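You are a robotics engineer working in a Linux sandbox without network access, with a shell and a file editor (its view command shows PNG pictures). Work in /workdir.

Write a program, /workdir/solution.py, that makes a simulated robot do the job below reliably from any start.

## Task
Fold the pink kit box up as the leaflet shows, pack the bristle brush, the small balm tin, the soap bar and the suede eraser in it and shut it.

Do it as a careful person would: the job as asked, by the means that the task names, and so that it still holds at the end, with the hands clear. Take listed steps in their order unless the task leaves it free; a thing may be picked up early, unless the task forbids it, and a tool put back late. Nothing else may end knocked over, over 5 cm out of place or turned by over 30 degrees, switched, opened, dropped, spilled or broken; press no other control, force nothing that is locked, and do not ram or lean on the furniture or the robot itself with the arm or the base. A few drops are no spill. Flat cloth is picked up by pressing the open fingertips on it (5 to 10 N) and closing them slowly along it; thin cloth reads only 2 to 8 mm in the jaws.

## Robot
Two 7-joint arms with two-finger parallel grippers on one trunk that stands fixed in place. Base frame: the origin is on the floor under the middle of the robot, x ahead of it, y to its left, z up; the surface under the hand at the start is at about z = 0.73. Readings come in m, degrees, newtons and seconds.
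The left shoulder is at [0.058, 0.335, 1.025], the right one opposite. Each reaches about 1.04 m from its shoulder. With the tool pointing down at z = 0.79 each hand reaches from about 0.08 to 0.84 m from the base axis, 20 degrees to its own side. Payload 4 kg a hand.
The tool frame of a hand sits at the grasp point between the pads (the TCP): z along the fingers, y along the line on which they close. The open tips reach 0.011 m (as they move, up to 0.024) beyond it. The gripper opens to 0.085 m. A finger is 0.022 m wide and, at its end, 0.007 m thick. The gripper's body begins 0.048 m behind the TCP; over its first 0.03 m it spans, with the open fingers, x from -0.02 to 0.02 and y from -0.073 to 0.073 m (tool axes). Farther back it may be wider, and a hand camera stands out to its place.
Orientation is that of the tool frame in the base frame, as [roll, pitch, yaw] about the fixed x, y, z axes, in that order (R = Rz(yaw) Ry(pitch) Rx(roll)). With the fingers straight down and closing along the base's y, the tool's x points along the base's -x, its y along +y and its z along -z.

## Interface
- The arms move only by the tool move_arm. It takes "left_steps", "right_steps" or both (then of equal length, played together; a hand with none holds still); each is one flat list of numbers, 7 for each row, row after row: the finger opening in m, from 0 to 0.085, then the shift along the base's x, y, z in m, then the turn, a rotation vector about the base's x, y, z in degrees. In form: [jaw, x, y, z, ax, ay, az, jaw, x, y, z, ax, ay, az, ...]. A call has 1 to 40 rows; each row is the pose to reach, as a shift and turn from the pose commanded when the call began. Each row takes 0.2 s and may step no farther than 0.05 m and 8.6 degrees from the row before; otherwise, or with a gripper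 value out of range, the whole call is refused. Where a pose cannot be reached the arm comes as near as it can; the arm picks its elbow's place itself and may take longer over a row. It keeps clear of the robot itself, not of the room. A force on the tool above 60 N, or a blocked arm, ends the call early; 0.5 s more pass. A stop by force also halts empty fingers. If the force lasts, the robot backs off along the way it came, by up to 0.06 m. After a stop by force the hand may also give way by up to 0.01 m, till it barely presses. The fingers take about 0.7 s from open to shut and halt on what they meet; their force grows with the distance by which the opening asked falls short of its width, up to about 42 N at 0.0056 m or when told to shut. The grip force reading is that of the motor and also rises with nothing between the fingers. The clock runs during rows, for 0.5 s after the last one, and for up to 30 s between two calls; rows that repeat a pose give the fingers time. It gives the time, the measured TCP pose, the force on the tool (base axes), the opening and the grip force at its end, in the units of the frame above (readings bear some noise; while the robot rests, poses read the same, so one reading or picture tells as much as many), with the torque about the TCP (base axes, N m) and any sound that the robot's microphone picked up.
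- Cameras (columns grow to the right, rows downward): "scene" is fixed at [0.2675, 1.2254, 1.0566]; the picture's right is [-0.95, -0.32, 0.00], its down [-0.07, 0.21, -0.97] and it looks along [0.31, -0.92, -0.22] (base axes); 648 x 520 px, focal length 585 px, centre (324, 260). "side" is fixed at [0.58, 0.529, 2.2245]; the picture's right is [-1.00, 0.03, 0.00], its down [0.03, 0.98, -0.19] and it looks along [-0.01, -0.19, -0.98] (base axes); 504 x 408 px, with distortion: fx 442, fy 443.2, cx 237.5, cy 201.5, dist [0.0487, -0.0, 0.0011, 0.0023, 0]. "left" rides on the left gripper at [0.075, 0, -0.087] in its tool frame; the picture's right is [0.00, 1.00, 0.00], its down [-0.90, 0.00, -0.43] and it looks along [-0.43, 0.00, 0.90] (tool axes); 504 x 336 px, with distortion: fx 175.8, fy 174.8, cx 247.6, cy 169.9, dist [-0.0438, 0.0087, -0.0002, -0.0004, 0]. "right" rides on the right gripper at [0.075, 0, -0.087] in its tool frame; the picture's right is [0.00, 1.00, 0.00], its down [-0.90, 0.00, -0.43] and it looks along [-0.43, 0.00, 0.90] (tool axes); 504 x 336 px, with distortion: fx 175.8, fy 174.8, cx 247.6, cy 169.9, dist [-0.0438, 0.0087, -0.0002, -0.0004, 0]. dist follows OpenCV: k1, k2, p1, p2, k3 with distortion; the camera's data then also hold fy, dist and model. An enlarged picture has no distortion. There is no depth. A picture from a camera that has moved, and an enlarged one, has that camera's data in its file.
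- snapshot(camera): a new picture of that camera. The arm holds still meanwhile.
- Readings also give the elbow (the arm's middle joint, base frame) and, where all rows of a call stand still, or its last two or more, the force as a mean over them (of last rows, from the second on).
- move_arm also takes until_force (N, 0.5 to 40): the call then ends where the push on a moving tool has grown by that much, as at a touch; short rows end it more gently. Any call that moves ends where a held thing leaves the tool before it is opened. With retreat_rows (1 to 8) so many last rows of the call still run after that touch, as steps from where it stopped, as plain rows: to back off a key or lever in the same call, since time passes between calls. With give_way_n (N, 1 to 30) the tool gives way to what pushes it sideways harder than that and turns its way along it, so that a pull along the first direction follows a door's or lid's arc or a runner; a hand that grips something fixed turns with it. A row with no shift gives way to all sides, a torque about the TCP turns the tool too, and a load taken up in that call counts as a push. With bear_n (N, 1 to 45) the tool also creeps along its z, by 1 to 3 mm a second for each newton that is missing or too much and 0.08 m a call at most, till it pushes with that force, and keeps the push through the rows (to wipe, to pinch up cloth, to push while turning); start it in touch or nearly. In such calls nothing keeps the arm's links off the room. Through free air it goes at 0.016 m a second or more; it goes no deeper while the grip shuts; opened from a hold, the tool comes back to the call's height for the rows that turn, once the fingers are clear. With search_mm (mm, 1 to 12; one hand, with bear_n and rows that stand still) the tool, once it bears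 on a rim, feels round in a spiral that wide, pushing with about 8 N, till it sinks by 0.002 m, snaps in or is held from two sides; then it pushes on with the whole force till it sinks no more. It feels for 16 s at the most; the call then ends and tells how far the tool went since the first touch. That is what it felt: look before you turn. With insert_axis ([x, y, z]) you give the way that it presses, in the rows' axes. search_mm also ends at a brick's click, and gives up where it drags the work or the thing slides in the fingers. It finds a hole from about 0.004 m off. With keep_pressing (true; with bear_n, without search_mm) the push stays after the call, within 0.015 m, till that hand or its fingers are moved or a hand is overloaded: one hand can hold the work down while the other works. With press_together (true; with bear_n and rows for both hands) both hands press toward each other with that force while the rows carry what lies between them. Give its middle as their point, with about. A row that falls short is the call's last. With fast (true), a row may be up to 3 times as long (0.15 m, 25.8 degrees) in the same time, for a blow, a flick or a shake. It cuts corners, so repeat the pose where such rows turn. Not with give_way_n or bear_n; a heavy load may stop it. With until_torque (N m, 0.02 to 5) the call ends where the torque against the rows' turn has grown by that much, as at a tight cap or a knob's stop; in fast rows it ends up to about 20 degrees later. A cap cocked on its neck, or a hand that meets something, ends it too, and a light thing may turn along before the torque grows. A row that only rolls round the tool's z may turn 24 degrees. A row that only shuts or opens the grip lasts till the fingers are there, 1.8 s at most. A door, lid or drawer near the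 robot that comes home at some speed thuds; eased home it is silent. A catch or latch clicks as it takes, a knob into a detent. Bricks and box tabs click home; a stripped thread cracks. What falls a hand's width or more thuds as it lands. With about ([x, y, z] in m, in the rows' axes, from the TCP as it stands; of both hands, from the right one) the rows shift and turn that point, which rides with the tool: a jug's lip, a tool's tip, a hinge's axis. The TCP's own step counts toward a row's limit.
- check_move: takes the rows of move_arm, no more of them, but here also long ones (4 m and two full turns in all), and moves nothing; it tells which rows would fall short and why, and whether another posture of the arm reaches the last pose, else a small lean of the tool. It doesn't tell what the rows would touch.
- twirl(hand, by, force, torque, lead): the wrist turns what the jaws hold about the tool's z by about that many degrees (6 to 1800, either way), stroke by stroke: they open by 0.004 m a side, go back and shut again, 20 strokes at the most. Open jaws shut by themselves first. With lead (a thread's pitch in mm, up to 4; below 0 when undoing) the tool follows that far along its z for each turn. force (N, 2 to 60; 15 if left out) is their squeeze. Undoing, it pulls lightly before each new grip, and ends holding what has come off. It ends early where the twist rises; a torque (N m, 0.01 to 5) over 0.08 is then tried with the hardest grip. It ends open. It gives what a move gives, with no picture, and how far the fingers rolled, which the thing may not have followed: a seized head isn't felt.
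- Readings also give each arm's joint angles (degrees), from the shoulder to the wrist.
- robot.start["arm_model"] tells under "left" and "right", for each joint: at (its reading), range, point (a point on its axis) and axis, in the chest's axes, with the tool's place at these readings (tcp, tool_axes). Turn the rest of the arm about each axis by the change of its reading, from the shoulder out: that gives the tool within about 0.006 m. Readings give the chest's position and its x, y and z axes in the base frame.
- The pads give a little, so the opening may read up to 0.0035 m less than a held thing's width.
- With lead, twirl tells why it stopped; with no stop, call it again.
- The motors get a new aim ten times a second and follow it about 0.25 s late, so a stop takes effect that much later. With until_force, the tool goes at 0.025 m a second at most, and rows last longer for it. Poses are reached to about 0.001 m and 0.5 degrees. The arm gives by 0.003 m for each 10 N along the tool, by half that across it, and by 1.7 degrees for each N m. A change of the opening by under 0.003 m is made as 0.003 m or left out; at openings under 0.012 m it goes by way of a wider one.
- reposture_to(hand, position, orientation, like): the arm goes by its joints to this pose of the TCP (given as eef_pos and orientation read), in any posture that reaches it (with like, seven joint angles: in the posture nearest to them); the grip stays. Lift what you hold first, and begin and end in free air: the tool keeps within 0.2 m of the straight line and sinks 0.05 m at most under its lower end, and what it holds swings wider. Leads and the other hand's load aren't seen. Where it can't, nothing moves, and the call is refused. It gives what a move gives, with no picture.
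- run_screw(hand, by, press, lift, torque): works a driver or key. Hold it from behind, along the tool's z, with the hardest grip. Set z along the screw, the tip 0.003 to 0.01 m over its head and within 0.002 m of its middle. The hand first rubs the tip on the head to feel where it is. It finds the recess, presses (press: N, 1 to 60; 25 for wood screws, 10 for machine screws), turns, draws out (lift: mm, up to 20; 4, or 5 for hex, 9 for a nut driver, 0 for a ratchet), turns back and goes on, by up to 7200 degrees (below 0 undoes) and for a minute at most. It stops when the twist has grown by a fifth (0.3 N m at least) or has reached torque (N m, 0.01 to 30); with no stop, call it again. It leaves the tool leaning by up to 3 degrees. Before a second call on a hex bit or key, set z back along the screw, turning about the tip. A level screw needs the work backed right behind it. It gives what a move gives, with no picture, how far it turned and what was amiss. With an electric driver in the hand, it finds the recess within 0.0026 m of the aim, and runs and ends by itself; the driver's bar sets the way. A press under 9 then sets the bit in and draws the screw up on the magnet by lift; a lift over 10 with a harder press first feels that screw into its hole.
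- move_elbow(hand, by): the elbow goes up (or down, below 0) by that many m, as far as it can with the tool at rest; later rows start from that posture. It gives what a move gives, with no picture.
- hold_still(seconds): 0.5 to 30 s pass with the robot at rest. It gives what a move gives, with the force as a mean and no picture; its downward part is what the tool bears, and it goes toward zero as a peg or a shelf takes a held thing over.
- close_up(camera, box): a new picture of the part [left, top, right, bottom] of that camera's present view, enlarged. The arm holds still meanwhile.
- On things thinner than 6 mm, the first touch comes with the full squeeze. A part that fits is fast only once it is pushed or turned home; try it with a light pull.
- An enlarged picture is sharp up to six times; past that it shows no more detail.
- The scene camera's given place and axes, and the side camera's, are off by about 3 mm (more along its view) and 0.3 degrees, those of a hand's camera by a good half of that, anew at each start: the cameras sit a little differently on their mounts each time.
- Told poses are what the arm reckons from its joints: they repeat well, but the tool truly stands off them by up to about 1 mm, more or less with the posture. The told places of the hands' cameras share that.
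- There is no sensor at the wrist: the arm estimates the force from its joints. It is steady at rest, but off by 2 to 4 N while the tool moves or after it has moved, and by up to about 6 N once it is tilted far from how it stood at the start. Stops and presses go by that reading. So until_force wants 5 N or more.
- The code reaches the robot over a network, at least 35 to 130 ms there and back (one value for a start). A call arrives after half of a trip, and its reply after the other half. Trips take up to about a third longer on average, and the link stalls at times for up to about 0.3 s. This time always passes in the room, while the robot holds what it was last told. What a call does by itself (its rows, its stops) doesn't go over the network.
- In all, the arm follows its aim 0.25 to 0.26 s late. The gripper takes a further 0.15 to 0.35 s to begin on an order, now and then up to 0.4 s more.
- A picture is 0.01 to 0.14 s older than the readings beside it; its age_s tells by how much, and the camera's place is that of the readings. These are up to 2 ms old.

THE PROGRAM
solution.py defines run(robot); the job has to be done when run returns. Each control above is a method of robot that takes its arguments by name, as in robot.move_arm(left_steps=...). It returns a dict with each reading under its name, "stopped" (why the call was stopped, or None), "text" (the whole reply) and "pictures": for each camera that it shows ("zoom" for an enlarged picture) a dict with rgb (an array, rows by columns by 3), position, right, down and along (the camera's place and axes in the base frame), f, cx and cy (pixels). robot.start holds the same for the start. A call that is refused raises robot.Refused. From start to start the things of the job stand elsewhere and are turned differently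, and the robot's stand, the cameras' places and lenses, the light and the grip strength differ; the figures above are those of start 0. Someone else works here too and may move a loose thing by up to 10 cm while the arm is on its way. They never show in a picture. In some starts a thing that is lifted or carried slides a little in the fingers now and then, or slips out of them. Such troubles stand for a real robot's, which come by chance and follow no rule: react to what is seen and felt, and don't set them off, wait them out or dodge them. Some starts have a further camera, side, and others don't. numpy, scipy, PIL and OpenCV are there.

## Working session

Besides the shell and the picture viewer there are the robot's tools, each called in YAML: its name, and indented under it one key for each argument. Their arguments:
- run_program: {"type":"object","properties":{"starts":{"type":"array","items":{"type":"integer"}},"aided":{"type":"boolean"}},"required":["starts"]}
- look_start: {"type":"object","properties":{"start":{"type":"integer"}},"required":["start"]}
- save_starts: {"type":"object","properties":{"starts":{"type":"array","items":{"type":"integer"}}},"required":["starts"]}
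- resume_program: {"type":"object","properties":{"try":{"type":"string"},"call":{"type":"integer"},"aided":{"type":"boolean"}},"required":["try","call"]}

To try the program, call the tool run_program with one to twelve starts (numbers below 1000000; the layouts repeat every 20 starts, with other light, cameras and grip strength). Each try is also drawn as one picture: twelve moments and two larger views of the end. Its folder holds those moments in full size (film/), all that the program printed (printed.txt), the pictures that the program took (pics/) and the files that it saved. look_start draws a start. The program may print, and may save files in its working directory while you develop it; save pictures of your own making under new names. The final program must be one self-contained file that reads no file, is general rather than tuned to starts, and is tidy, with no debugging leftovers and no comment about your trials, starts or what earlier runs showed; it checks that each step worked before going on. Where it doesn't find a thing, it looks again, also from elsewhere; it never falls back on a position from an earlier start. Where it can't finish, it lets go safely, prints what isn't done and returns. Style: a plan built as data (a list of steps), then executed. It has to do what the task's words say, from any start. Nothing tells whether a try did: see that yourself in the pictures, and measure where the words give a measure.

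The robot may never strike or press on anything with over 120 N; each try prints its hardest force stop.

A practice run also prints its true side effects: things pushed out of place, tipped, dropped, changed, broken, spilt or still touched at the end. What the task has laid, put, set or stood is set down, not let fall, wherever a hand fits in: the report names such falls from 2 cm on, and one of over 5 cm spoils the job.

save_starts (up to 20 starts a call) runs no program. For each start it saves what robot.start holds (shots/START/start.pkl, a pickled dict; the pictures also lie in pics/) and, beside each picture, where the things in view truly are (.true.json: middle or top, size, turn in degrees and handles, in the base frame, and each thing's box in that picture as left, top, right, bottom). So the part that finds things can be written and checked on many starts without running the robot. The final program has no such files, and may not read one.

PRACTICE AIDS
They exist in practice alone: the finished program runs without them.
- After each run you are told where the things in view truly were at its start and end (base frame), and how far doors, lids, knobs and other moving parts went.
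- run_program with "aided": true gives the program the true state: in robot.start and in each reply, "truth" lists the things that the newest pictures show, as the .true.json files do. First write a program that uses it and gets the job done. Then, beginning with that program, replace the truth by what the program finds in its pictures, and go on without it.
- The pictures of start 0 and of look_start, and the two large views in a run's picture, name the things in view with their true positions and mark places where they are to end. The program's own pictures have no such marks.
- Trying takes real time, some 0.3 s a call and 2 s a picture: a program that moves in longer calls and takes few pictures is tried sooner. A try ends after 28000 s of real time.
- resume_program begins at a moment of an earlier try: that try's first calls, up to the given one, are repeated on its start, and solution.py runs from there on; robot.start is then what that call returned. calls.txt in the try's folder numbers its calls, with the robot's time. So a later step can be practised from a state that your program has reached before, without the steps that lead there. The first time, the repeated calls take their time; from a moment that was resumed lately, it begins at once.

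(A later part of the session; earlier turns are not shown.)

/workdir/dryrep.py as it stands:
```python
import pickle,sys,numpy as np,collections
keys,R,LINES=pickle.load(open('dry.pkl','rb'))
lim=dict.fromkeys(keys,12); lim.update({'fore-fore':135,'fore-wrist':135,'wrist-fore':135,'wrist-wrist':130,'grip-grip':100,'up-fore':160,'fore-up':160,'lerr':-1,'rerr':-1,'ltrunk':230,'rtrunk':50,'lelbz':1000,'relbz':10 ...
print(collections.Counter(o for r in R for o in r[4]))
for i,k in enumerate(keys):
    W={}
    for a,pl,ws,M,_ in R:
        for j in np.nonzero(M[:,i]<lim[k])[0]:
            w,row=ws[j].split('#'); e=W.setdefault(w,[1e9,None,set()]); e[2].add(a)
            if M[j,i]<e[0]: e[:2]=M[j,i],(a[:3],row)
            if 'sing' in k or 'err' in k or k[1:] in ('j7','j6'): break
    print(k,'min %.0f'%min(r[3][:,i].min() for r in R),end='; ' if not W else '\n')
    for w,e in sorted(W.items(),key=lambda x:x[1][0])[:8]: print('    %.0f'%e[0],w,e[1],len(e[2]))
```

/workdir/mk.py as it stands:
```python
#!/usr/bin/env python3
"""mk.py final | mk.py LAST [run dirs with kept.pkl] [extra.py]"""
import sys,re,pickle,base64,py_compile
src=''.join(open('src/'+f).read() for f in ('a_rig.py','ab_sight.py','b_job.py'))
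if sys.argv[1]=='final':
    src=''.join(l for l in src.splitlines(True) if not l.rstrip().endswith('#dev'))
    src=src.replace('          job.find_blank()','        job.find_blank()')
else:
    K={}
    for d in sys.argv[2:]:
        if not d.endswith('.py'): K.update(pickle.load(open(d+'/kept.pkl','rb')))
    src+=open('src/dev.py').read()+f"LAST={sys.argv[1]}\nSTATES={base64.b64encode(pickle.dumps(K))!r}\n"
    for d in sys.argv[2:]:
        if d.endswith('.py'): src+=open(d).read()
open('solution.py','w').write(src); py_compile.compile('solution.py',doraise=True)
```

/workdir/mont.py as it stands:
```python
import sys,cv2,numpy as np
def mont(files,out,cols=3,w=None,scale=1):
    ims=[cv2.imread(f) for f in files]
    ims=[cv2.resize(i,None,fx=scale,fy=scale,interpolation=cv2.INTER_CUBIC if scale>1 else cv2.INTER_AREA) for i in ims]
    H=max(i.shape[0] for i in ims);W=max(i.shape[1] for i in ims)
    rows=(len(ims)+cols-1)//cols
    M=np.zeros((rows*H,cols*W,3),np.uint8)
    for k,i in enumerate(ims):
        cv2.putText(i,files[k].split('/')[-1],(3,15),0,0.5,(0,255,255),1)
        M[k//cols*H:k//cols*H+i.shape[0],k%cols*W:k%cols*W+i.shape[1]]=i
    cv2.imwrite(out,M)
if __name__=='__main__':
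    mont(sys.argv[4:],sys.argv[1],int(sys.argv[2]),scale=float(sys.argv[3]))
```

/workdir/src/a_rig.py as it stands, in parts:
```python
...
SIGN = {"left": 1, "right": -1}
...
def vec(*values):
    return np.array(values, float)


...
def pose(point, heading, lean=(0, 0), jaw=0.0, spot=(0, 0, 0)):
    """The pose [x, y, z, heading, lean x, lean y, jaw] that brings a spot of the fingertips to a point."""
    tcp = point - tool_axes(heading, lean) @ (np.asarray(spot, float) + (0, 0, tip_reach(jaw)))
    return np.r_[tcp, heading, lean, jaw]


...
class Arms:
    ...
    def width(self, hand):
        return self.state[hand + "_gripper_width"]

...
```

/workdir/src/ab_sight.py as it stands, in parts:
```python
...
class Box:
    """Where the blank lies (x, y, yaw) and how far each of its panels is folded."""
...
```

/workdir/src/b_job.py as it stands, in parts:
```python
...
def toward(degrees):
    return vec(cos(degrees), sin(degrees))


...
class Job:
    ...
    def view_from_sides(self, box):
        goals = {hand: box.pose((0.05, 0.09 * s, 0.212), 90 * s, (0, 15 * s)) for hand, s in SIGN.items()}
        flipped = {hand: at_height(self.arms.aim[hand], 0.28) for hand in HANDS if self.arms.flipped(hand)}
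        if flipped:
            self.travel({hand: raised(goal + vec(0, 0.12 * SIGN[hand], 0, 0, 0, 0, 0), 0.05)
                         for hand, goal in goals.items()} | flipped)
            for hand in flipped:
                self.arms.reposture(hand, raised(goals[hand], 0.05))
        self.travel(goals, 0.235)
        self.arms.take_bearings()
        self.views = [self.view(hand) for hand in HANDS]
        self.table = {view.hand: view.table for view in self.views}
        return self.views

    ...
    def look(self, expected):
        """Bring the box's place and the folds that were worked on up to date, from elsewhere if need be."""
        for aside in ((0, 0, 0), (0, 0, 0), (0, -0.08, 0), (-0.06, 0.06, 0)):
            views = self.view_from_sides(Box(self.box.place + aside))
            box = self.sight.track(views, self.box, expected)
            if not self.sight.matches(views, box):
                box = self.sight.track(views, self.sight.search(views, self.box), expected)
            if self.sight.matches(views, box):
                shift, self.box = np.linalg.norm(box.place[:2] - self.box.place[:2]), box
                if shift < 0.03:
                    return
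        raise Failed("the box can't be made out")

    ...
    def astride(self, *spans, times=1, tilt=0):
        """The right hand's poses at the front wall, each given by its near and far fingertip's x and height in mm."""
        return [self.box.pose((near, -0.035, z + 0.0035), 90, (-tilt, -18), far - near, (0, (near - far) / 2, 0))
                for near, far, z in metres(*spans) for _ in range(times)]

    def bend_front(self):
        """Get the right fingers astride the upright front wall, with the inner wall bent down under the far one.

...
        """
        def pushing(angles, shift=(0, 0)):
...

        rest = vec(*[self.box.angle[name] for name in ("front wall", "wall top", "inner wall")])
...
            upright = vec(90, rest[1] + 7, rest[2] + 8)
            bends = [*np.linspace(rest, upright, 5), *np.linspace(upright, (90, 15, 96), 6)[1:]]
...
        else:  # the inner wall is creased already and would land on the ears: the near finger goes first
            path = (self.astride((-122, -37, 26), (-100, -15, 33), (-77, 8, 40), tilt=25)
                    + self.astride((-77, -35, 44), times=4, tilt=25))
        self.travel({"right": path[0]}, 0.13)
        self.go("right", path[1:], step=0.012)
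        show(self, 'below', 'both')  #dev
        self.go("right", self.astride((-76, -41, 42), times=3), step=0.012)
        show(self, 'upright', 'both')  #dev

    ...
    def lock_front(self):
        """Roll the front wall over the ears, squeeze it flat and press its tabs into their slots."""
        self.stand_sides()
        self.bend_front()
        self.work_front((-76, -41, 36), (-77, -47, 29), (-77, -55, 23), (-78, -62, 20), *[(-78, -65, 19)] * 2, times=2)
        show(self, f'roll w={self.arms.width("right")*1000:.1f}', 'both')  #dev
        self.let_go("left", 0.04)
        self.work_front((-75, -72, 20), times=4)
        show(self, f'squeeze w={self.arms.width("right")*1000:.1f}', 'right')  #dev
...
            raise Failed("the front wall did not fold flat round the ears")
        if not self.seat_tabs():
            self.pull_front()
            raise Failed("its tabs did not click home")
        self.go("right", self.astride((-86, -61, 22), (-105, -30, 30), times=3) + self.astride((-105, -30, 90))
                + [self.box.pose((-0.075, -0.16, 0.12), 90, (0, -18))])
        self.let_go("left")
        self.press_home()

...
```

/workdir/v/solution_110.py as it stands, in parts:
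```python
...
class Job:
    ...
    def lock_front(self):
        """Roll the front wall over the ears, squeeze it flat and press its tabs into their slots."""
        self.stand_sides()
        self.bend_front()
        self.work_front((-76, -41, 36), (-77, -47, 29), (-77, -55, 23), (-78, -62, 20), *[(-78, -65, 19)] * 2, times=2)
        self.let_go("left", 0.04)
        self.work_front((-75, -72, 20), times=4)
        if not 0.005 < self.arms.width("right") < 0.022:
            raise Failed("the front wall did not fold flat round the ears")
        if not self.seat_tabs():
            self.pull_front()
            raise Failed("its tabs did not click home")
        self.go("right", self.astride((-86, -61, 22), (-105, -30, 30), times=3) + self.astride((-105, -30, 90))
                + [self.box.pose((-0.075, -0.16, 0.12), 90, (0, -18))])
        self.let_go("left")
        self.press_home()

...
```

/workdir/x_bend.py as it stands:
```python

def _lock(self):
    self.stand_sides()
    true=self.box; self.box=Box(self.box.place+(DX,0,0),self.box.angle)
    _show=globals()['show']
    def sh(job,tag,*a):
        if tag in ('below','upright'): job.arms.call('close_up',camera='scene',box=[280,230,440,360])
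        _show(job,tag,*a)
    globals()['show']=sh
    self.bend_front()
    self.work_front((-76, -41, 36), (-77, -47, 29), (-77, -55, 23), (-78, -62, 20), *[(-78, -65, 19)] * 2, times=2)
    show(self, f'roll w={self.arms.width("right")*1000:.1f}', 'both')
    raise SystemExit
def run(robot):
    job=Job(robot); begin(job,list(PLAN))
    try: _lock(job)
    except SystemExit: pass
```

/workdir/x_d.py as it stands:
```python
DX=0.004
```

resume_program:
  try: "110_start314"
  call: 94
  aided: true

```text
start 314: the program ran to its end; ended at 211 s after 12 calls; force stops 0; side effects: ck box front is still touched; ck box inner is still touched; ck box right back ear is still touched; ck box left back ear is still touched; picture: runs/115_start314/film.png
truly, at the start (base frame, m): pink kit box middle [0.458, 0.115, 0.731], turned -85.0 degrees; bristle brush middle [0.505, -0.21, 0.749], turned -90.0 degrees; pink kit box inside top [0.459, 0.116, 0.733], turned -85.0 degrees; small balm tin middle [0.43, -0.145, 0.748], turned -90.0 degrees; soap bar middle [0.425, -0.238, 0.748], turned -86.0 degrees; suede eraser middle [0.352, -0.18, 0.747], turned -95.0 degrees; goods board middle [0.43, -0.19, 0.734], turned -90.0 degrees; pink kit box back wall middle [0.559, 0.124, 0.731], turned to -0.0 degrees (shut 90.0, open 0.0); pink kit box right back ear middle [0.568, 0.008, 0.731], turned to 0.0 degrees (shut 90.0, open 0.0); pink kit box right side middle [0.467, 0.0, 0.731], turned to 0.0 degrees (shut 90.0, open 0.0); pink kit box lid middle [0.654, 0.132, 0.731], turned to 0.0 degrees (shut 90.0, open 0.0); pink kit box left back ear middle [0.548, 0.239, 0.731], turned to 0.0 degrees (shut 90.0, open 0.0); pink kit box right lid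 wing middle [0.666, 0.027, 0.731], turned to 0.0 degrees (shut 90.0, open 0.0); pink kit box left side middle [0.448, 0.231, 0.731], turned to 0.0 degrees (shut 90.0, open 0.0); pink kit box front wall middle [0.357, 0.107, 0.731], turned to -0.0 degrees (shut 90.0, open 0.0); pink kit box left lid wing middle [0.649, 0.237, 0.731], turned to 0.0 degrees (shut 90.0, open 0.0)
truly, at the end (base frame, m): pink kit box middle [0.469, 0.116, 0.731], turned -84.0 degrees; bristle brush middle [0.505, -0.21, 0.749], turned -90.0 degrees; pink kit box inside top [0.47, 0.116, 0.733], turned -84.0 degrees; small balm tin middle [0.43, -0.145, 0.748], turned -90.0 degrees; soap bar middle [0.425, -0.238, 0.748], turned -86.0 degrees; suede eraser middle [0.352, -0.18, 0.747], turned -95.0 degrees; pink kit box right front ear middle [0.403, 0.047, 0.755], turned to 90.1 degrees (shut 90.0, open 0.0); pink kit box wall top middle [0.395, 0.108, 0.784], turned to 25.2 degrees (shut 90.0, open 0.0); pink kit box inner wall middle [0.404, 0.109, 0.764], turned to 135.1 degrees (shut 90.0, open 0.0); pink kit box front wall middle [0.393, 0.108, 0.756], turned to 90.6 degrees (shut 90.0, open 0.0); pink kit box back wall middle [0.569, 0.127, 0.731], turned to 0.0 degrees (shut 90.0, open 0.0); pink kit box right back ear middle [0.546, 0.061, 0.755], turned to 93.9 degrees (shut 90.0, open 0.0); pink kit box left back ear middle [0.532, 0.187, 0.755], turned to 95.6 degrees (shut 90.0, open 0.0); pink kit box right side middle [0.478, 0.026, 0.756], turned to 92.0 degrees (shut 90.0, open 0.0); pink kit box left front ear middle [0.389, 0.169, 0.755], turned to 90.1 degrees (shut 90.0, open 0.0); pink kit box left side middle [0.459, 0.206, 0.756], turned to 92.0 degrees (shut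 90.0, open 0.0)
truly, parts that move: pink kit box back wall turns from 90 (shut) to 0 (open) degrees: -0 at the start, -0 to -0 on the way, 0 at the end; pink kit box right back ear turns from 90 (shut) to 0 (open) degrees: 0 at the start, 0 to 93.9 on the way, 93.9 at the end; pink kit box right side turns from 90 (shut) to 0 (open) degrees: 0 at the start, 0 to 92 on the way, 92 at the end; pink kit box lid turns from 90 (shut) to 0 (open) degrees: 0 at the start, 0 to 0 on the way, -0 at the end; pink kit box left back ear turns from 90 (shut) to 0 (open) degrees: 0 at the start, 0 to 95.6 on the way, 95.6 at the end; pink kit box right lid wing turns from 90 (shut) to 0 (open) degrees: 0 at the start, 0 to 0 on the way, 0 at the end; pink kit box left side turns from 90 (shut) to 0 (open) degrees: 0 at the start, 0 to 92 on the way, 92 at the end; pink kit box front wall turns from 90 (shut) to 0 (open) degrees: -0 at the start, -0 to 90.6 on the way, 90.6 at the end
```

```bash
cd /workdir && cut -c1-170 runs/115_start314/log.txt; python3 - <<'EOF'
p='/workdir/src/b_job.py'; s=open(p).read()
old=s[s.index("    def bend_front(self):"):s.index("        else:  # the inner wall is creased")]
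new='''    def bend_front(self):
        """Get the right fingers astride the upright front wall, with the inner wall bent down under the far one.

        A fingertip that is pushed from behind curls in, so the hand tilts till the load straightens it.
        """
        def pushing(angles, shift=(0, 0)):
            tilt = np.interp(sum(angles), (70, 120), (0, 22))
            x, z = (48.5, 7, 36) @ toward(180 - np.cumsum(angles)).T + (-79.5, 1.5) + shift - 48 * toward(tilt)
            return self.astride((x, x + 48, z), tilt=tilt)[0]

        rest = vec(*[self.box.angle[name] for name in ("front wall", "wall top", "inner wall")])
        if rest[1] + rest[2] < 72:
            upright = vec(90, rest[1] + 7, rest[2] + 8)
            bends = [*np.linspace(rest, upright, 5), *np.linspace(upright, (90, 15, 96), 6)[1:]]
            path = [pushing(rest, (-28, -10)), *map(pushing, bends)]
'''
s=s.replace(old,new)
s=s.replace('if not 0.005 < self.arms.width("right") < 0.022:','if not 0.0085 < self.arms.width("right") < 0.022:')
open(p,'w').write(s)
EOF
./mk.py 6 x_state.py x_bend.py x_d.py
```

```text
[2] begin: sL=71 sR=70 fw=35 in=19 box 462,116,5
[5] ears: sL=92 sR=92 fw=34 in=19 box 462,117,5 |l z35 e2,-1,6 F0,-0,12
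[6] off: sL=92 sR=92 fw?=34 in?=19 box 462,117,5 |l z34 e2,-1,5 F1,-1,11
[9] below: sL=92 sR=92 beL=95 fw=86 top=13 in=93 box 468,116,6 |l z33 e2,-0,4 F-0,-2,9 |r z50 e3,0,3 F1,-1,5
[11] upright: sL=92 sR=92 beL=95 fw=90 top=10 in=101 box 468,116,6 |l z33 e2,-0,4 F-0,-2,9 |r z47 e-0,0,3 F-2,-2,6
[12] roll w=16.7: sL=92 sR=92 beL=96 fw=91 top=25 in=135 box 469,116,6 |l z33 e1,-0,4 F-0,-2,9 |r z27 e5,1,6 F2,-4,10
```

resume_program:
  try: "110_start314"
  call: 94
  aided: true

```text
start 314: the program ran to its end; ended at 213 s after 13 calls; force stops 0; side effects: ck box front is still touched; ck box inner is still touched; ck box right back ear is still touched; ck box left back ear is still touched; picture: runs/116_start314/film.png
truly, at the start (base frame, m): pink kit box middle [0.458, 0.115, 0.731], turned -85.0 degrees; bristle brush middle [0.505, -0.21, 0.749], turned -90.0 degrees; pink kit box inside top [0.459, 0.116, 0.733], turned -85.0 degrees; small balm tin middle [0.43, -0.145, 0.748], turned -90.0 degrees; soap bar middle [0.425, -0.238, 0.748], turned -86.0 degrees; suede eraser middle [0.352, -0.18, 0.747], turned -95.0 degrees; goods board middle [0.43, -0.19, 0.734], turned -90.0 degrees; pink kit box back wall middle [0.559, 0.124, 0.731], turned to -0.0 degrees (shut 90.0, open 0.0); pink kit box right back ear middle [0.568, 0.008, 0.731], turned to 0.0 degrees (shut 90.0, open 0.0); pink kit box right side middle [0.467, 0.0, 0.731], turned to 0.0 degrees (shut 90.0, open 0.0); pink kit box lid middle [0.654, 0.132, 0.731], turned to 0.0 degrees (shut 90.0, open 0.0); pink kit box left back ear middle [0.548, 0.239, 0.731], turned to 0.0 degrees (shut 90.0, open 0.0); pink kit box right lid wing middle [0.666, 0.027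, 0.731], turned to 0.0 degrees (shut 90.0, open 0.0); pink kit box left side middle [0.448, 0.231, 0.731], turned to 0.0 degrees (shut 90.0, open 0.0); pink kit box front wall middle [0.357, 0.107, 0.731], turned to -0.0 degrees (shut 90.0, open 0.0); pink kit box left lid wing middle [0.649, 0.237, 0.731], turned to 0.0 degrees (shut 90.0, open 0.0)
truly, at the end (base frame, m): pink kit box middle [0.467, 0.116, 0.731], turned -84.0 degrees; bristle brush middle [0.505, -0.21, 0.749], turned -90.0 degrees; pink kit box inside top [0.469, 0.116, 0.733], turned -84.0 degrees; small balm tin middle [0.43, -0.145, 0.748], turned -90.0 degrees; soap bar middle [0.425, -0.238, 0.748], turned -86.0 degrees; suede eraser middle [0.352, -0.18, 0.747], turned -95.0 degrees; pink kit box right front ear middle [0.401, 0.047, 0.755], turned to 90.1 degrees (shut 90.0, open 0.0); pink kit box wall top middle [0.393, 0.108, 0.784], turned to 26.1 degrees (shut 90.0, open 0.0); pink kit box inner wall middle [0.402, 0.109, 0.764], turned to 134.7 degrees (shut 90.0, open 0.0); pink kit box front wall middle [0.391, 0.107, 0.756], turned to 90.6 degrees (shut 90.0, open 0.0); pink kit box back wall middle [0.568, 0.127, 0.732], turned to 0.0 degrees (shut 90.0, open 0.0); pink kit box right back ear middle [0.545, 0.061, 0.755], turned to 93.0 degrees (shut 90.0, open 0.0); pink kit box left back ear middle [0.531, 0.187, 0.755], turned to 94.1 degrees (shut 90.0, open 0.0); pink kit box right side middle [0.477, 0.026, 0.756], turned to 92.0 degrees (shut 90.0, open 0.0); pink kit box left front ear middle [0.388, 0.169, 0.755], turned to 90.1 degrees (shut 90.0, open 0.0); pink kit box left side middle [0.457, 0.206, 0.756], turned to 92.0 degrees (shut 90.0, open 0.0)
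truly, parts that move: pink kit box back wall turns from 90 (shut) to 0 (open) degrees: -0 at the start, -0 to -0 on the way, 0 at the end; pink kit box right back ear turns from 90 (shut) to 0 (open) degrees: 0 at the start, 0 to 93 on the way, 93 at the end; pink kit box right side turns from 90 (shut) to 0 (open) degrees: 0 at the start, 0 to 92 on the way, 92 at the end; pink kit box lid turns from 90 (shut) to 0 (open) degrees: 0 at the start, 0 to 0 on the way, -0 at the end; pink kit box left back ear turns from 90 (shut) to 0 (open) degrees: 0 at the start, 0 to 94.1 on the way, 94.1 at the end; pink kit box right lid wing turns from 90 (shut) to 0 (open) degrees: 0 at the start, 0 to 0 on the way, 0 at the end; pink kit box left side turns from 90 (shut) to 0 (open) degrees: 0 at the start, 0 to 92 on the way, 92 at the end; pink kit box front wall turns from 90 (shut) to 0 (open) degrees: -0 at the start, -0 to 90.6 on the way, 90.6 at the end
```

```bash
cd /workdir && cut -c1-170 runs/116_start314/log.txt; python3 mont.py m314c.png 2 1 $(ls runs/115_start314/pics/*zoom.png | tail -2) $(ls runs/116_start314/pics/*zoom.png | tail -2)
```

```text
[2] begin: sL=71 sR=70 fw=35 in=19 box 462,116,5
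[5] ears: sL=92 sR=92 fw=34 in=19 box 462,117,5 |l z35 e2,-1,6 F0,-0,12
[6] off: sL=92 sR=92 fw?=34 in?=19 box 462,117,5 |l z34 e2,-1,5 F1,-1,11
[9] below: sL=92 sR=92 beL=94 fw=90 top=21 in=90 box 467,116,6 |l z33 e2,-0,4 F0,-1,9 |r z40 e1,0,4 F-2,-3,6
   STOP 10 row 5 (right hand): the held thing left the tool; the commanded pose is now the measured o
[12] upright: sL=92 sR=92 fw=90 top=13 in=100 box 467,116,6 |l z32 e2,-0,4 F0,-0,9 |r z46 e0,-0,1 F-2,-4,2
[13] roll w=16.7: sL=92 sR=92 beL=94 fw=91 top=26 in=135 box 467,116,6 |l z32 e2,-1,3 F0,-0,9 |r z26 e3,1,5 F1,-3,9
```

View /workdir/m314c.png

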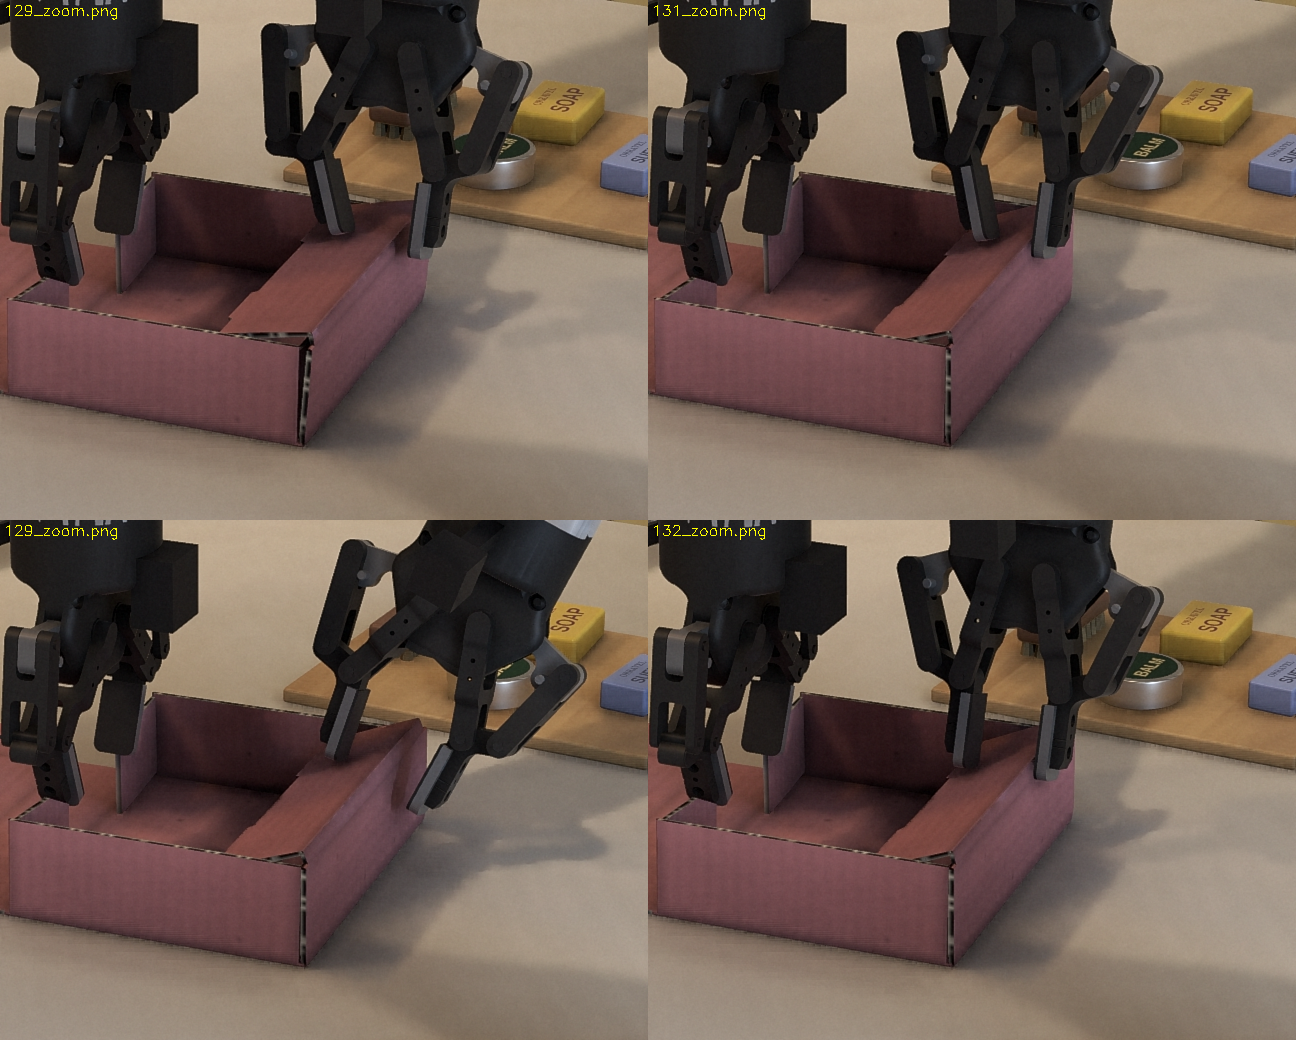

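```bash
cd /workdir && python3 - <<'EOF'
p='/workdir/src/b_job.py'; s=open(p).read()
old='''        goals = {hand: box.pose((0.05, 0.09 * s, 0.212), 90 * s, (0, 15 * s)) for hand, s in SIGN.items()}
'''
new='''        """Pictures of both hands. Once the lid is up they stand apart: fingers can't then hide it in both."""
        x = {"left": 0.05, "right": 0.05 if box.angle["back wall"] < 70 else 0.015}
        goals = {hand: box.pose((x[hand], 0.09 * s, 0.212), 90 * s, (0, 15 * s)) for hand, s in SIGN.items()}
'''
assert old in s; s=s.replace(old,new)
old="self.view_from_sides(Box(self.box.place + aside))"; assert old in s
s=s.replace(old,"self.view_from_sides(Box(self.box.place + aside, self.box.angle))")
open(p,'w').write(s)
EOF
export OMP_NUM_THREADS=1; ./mk.py 99; python3 dry.py 96 78 1 && python3 dryrep.py | tail -20
```

```text
Counter({'roll the front wall over the ears and lock it: the front wall did not fold flat round the ears': 96, 'The box is folded, packed and shut.': 96})
fore-fore min 129
    129 lock_front/stand_sides:747 ((9, 1007, 1080), '0') 8
    129 lock_front/stand_sides:746 ((9, 1007, 1080), '8') 4
fore-wrist min 129
    129 lock_front/stand_sides:747 ((9, 1007, 1080), '0') 8
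    129 lock_front/stand_sides:746 ((9, 1007, 1080), '8') 4
wrist-fore min 143; wrist-wrist min 137; grip-grip min 102; up-fore min 158
    158 lower_lid/lower_lid:1103 ((9, 1007, 1080), '11') 1
fore-up min 240; lj1 min 110; lj2 min 47; lj3 min 99; lj4 min 4; lj5 min 113; lj6 min 18; lj7 min 14; lj6sing min 11; lj2sing min 0; lerr min -0; ltrunk min 268; lelbz min 1109; rj1 min 55; rj2 min 47; rj3 min 77; rj4 min 6; rj5 min 30; rj6 min 21; rj7 min 18; rj6sing min -66
    -17 lock_front/bend_front:777 ((15, 15, 1082), '0') 2
    -2 lock_front/bend_front:776 ((1, 1126, 1015), '15') 54
    0 raise_back/raise_back:880 ((18, 1094, 1158), '10') 8
rj2sing min -44; rerr min -0; rtrunk min 112; relbz min 1108; 
```

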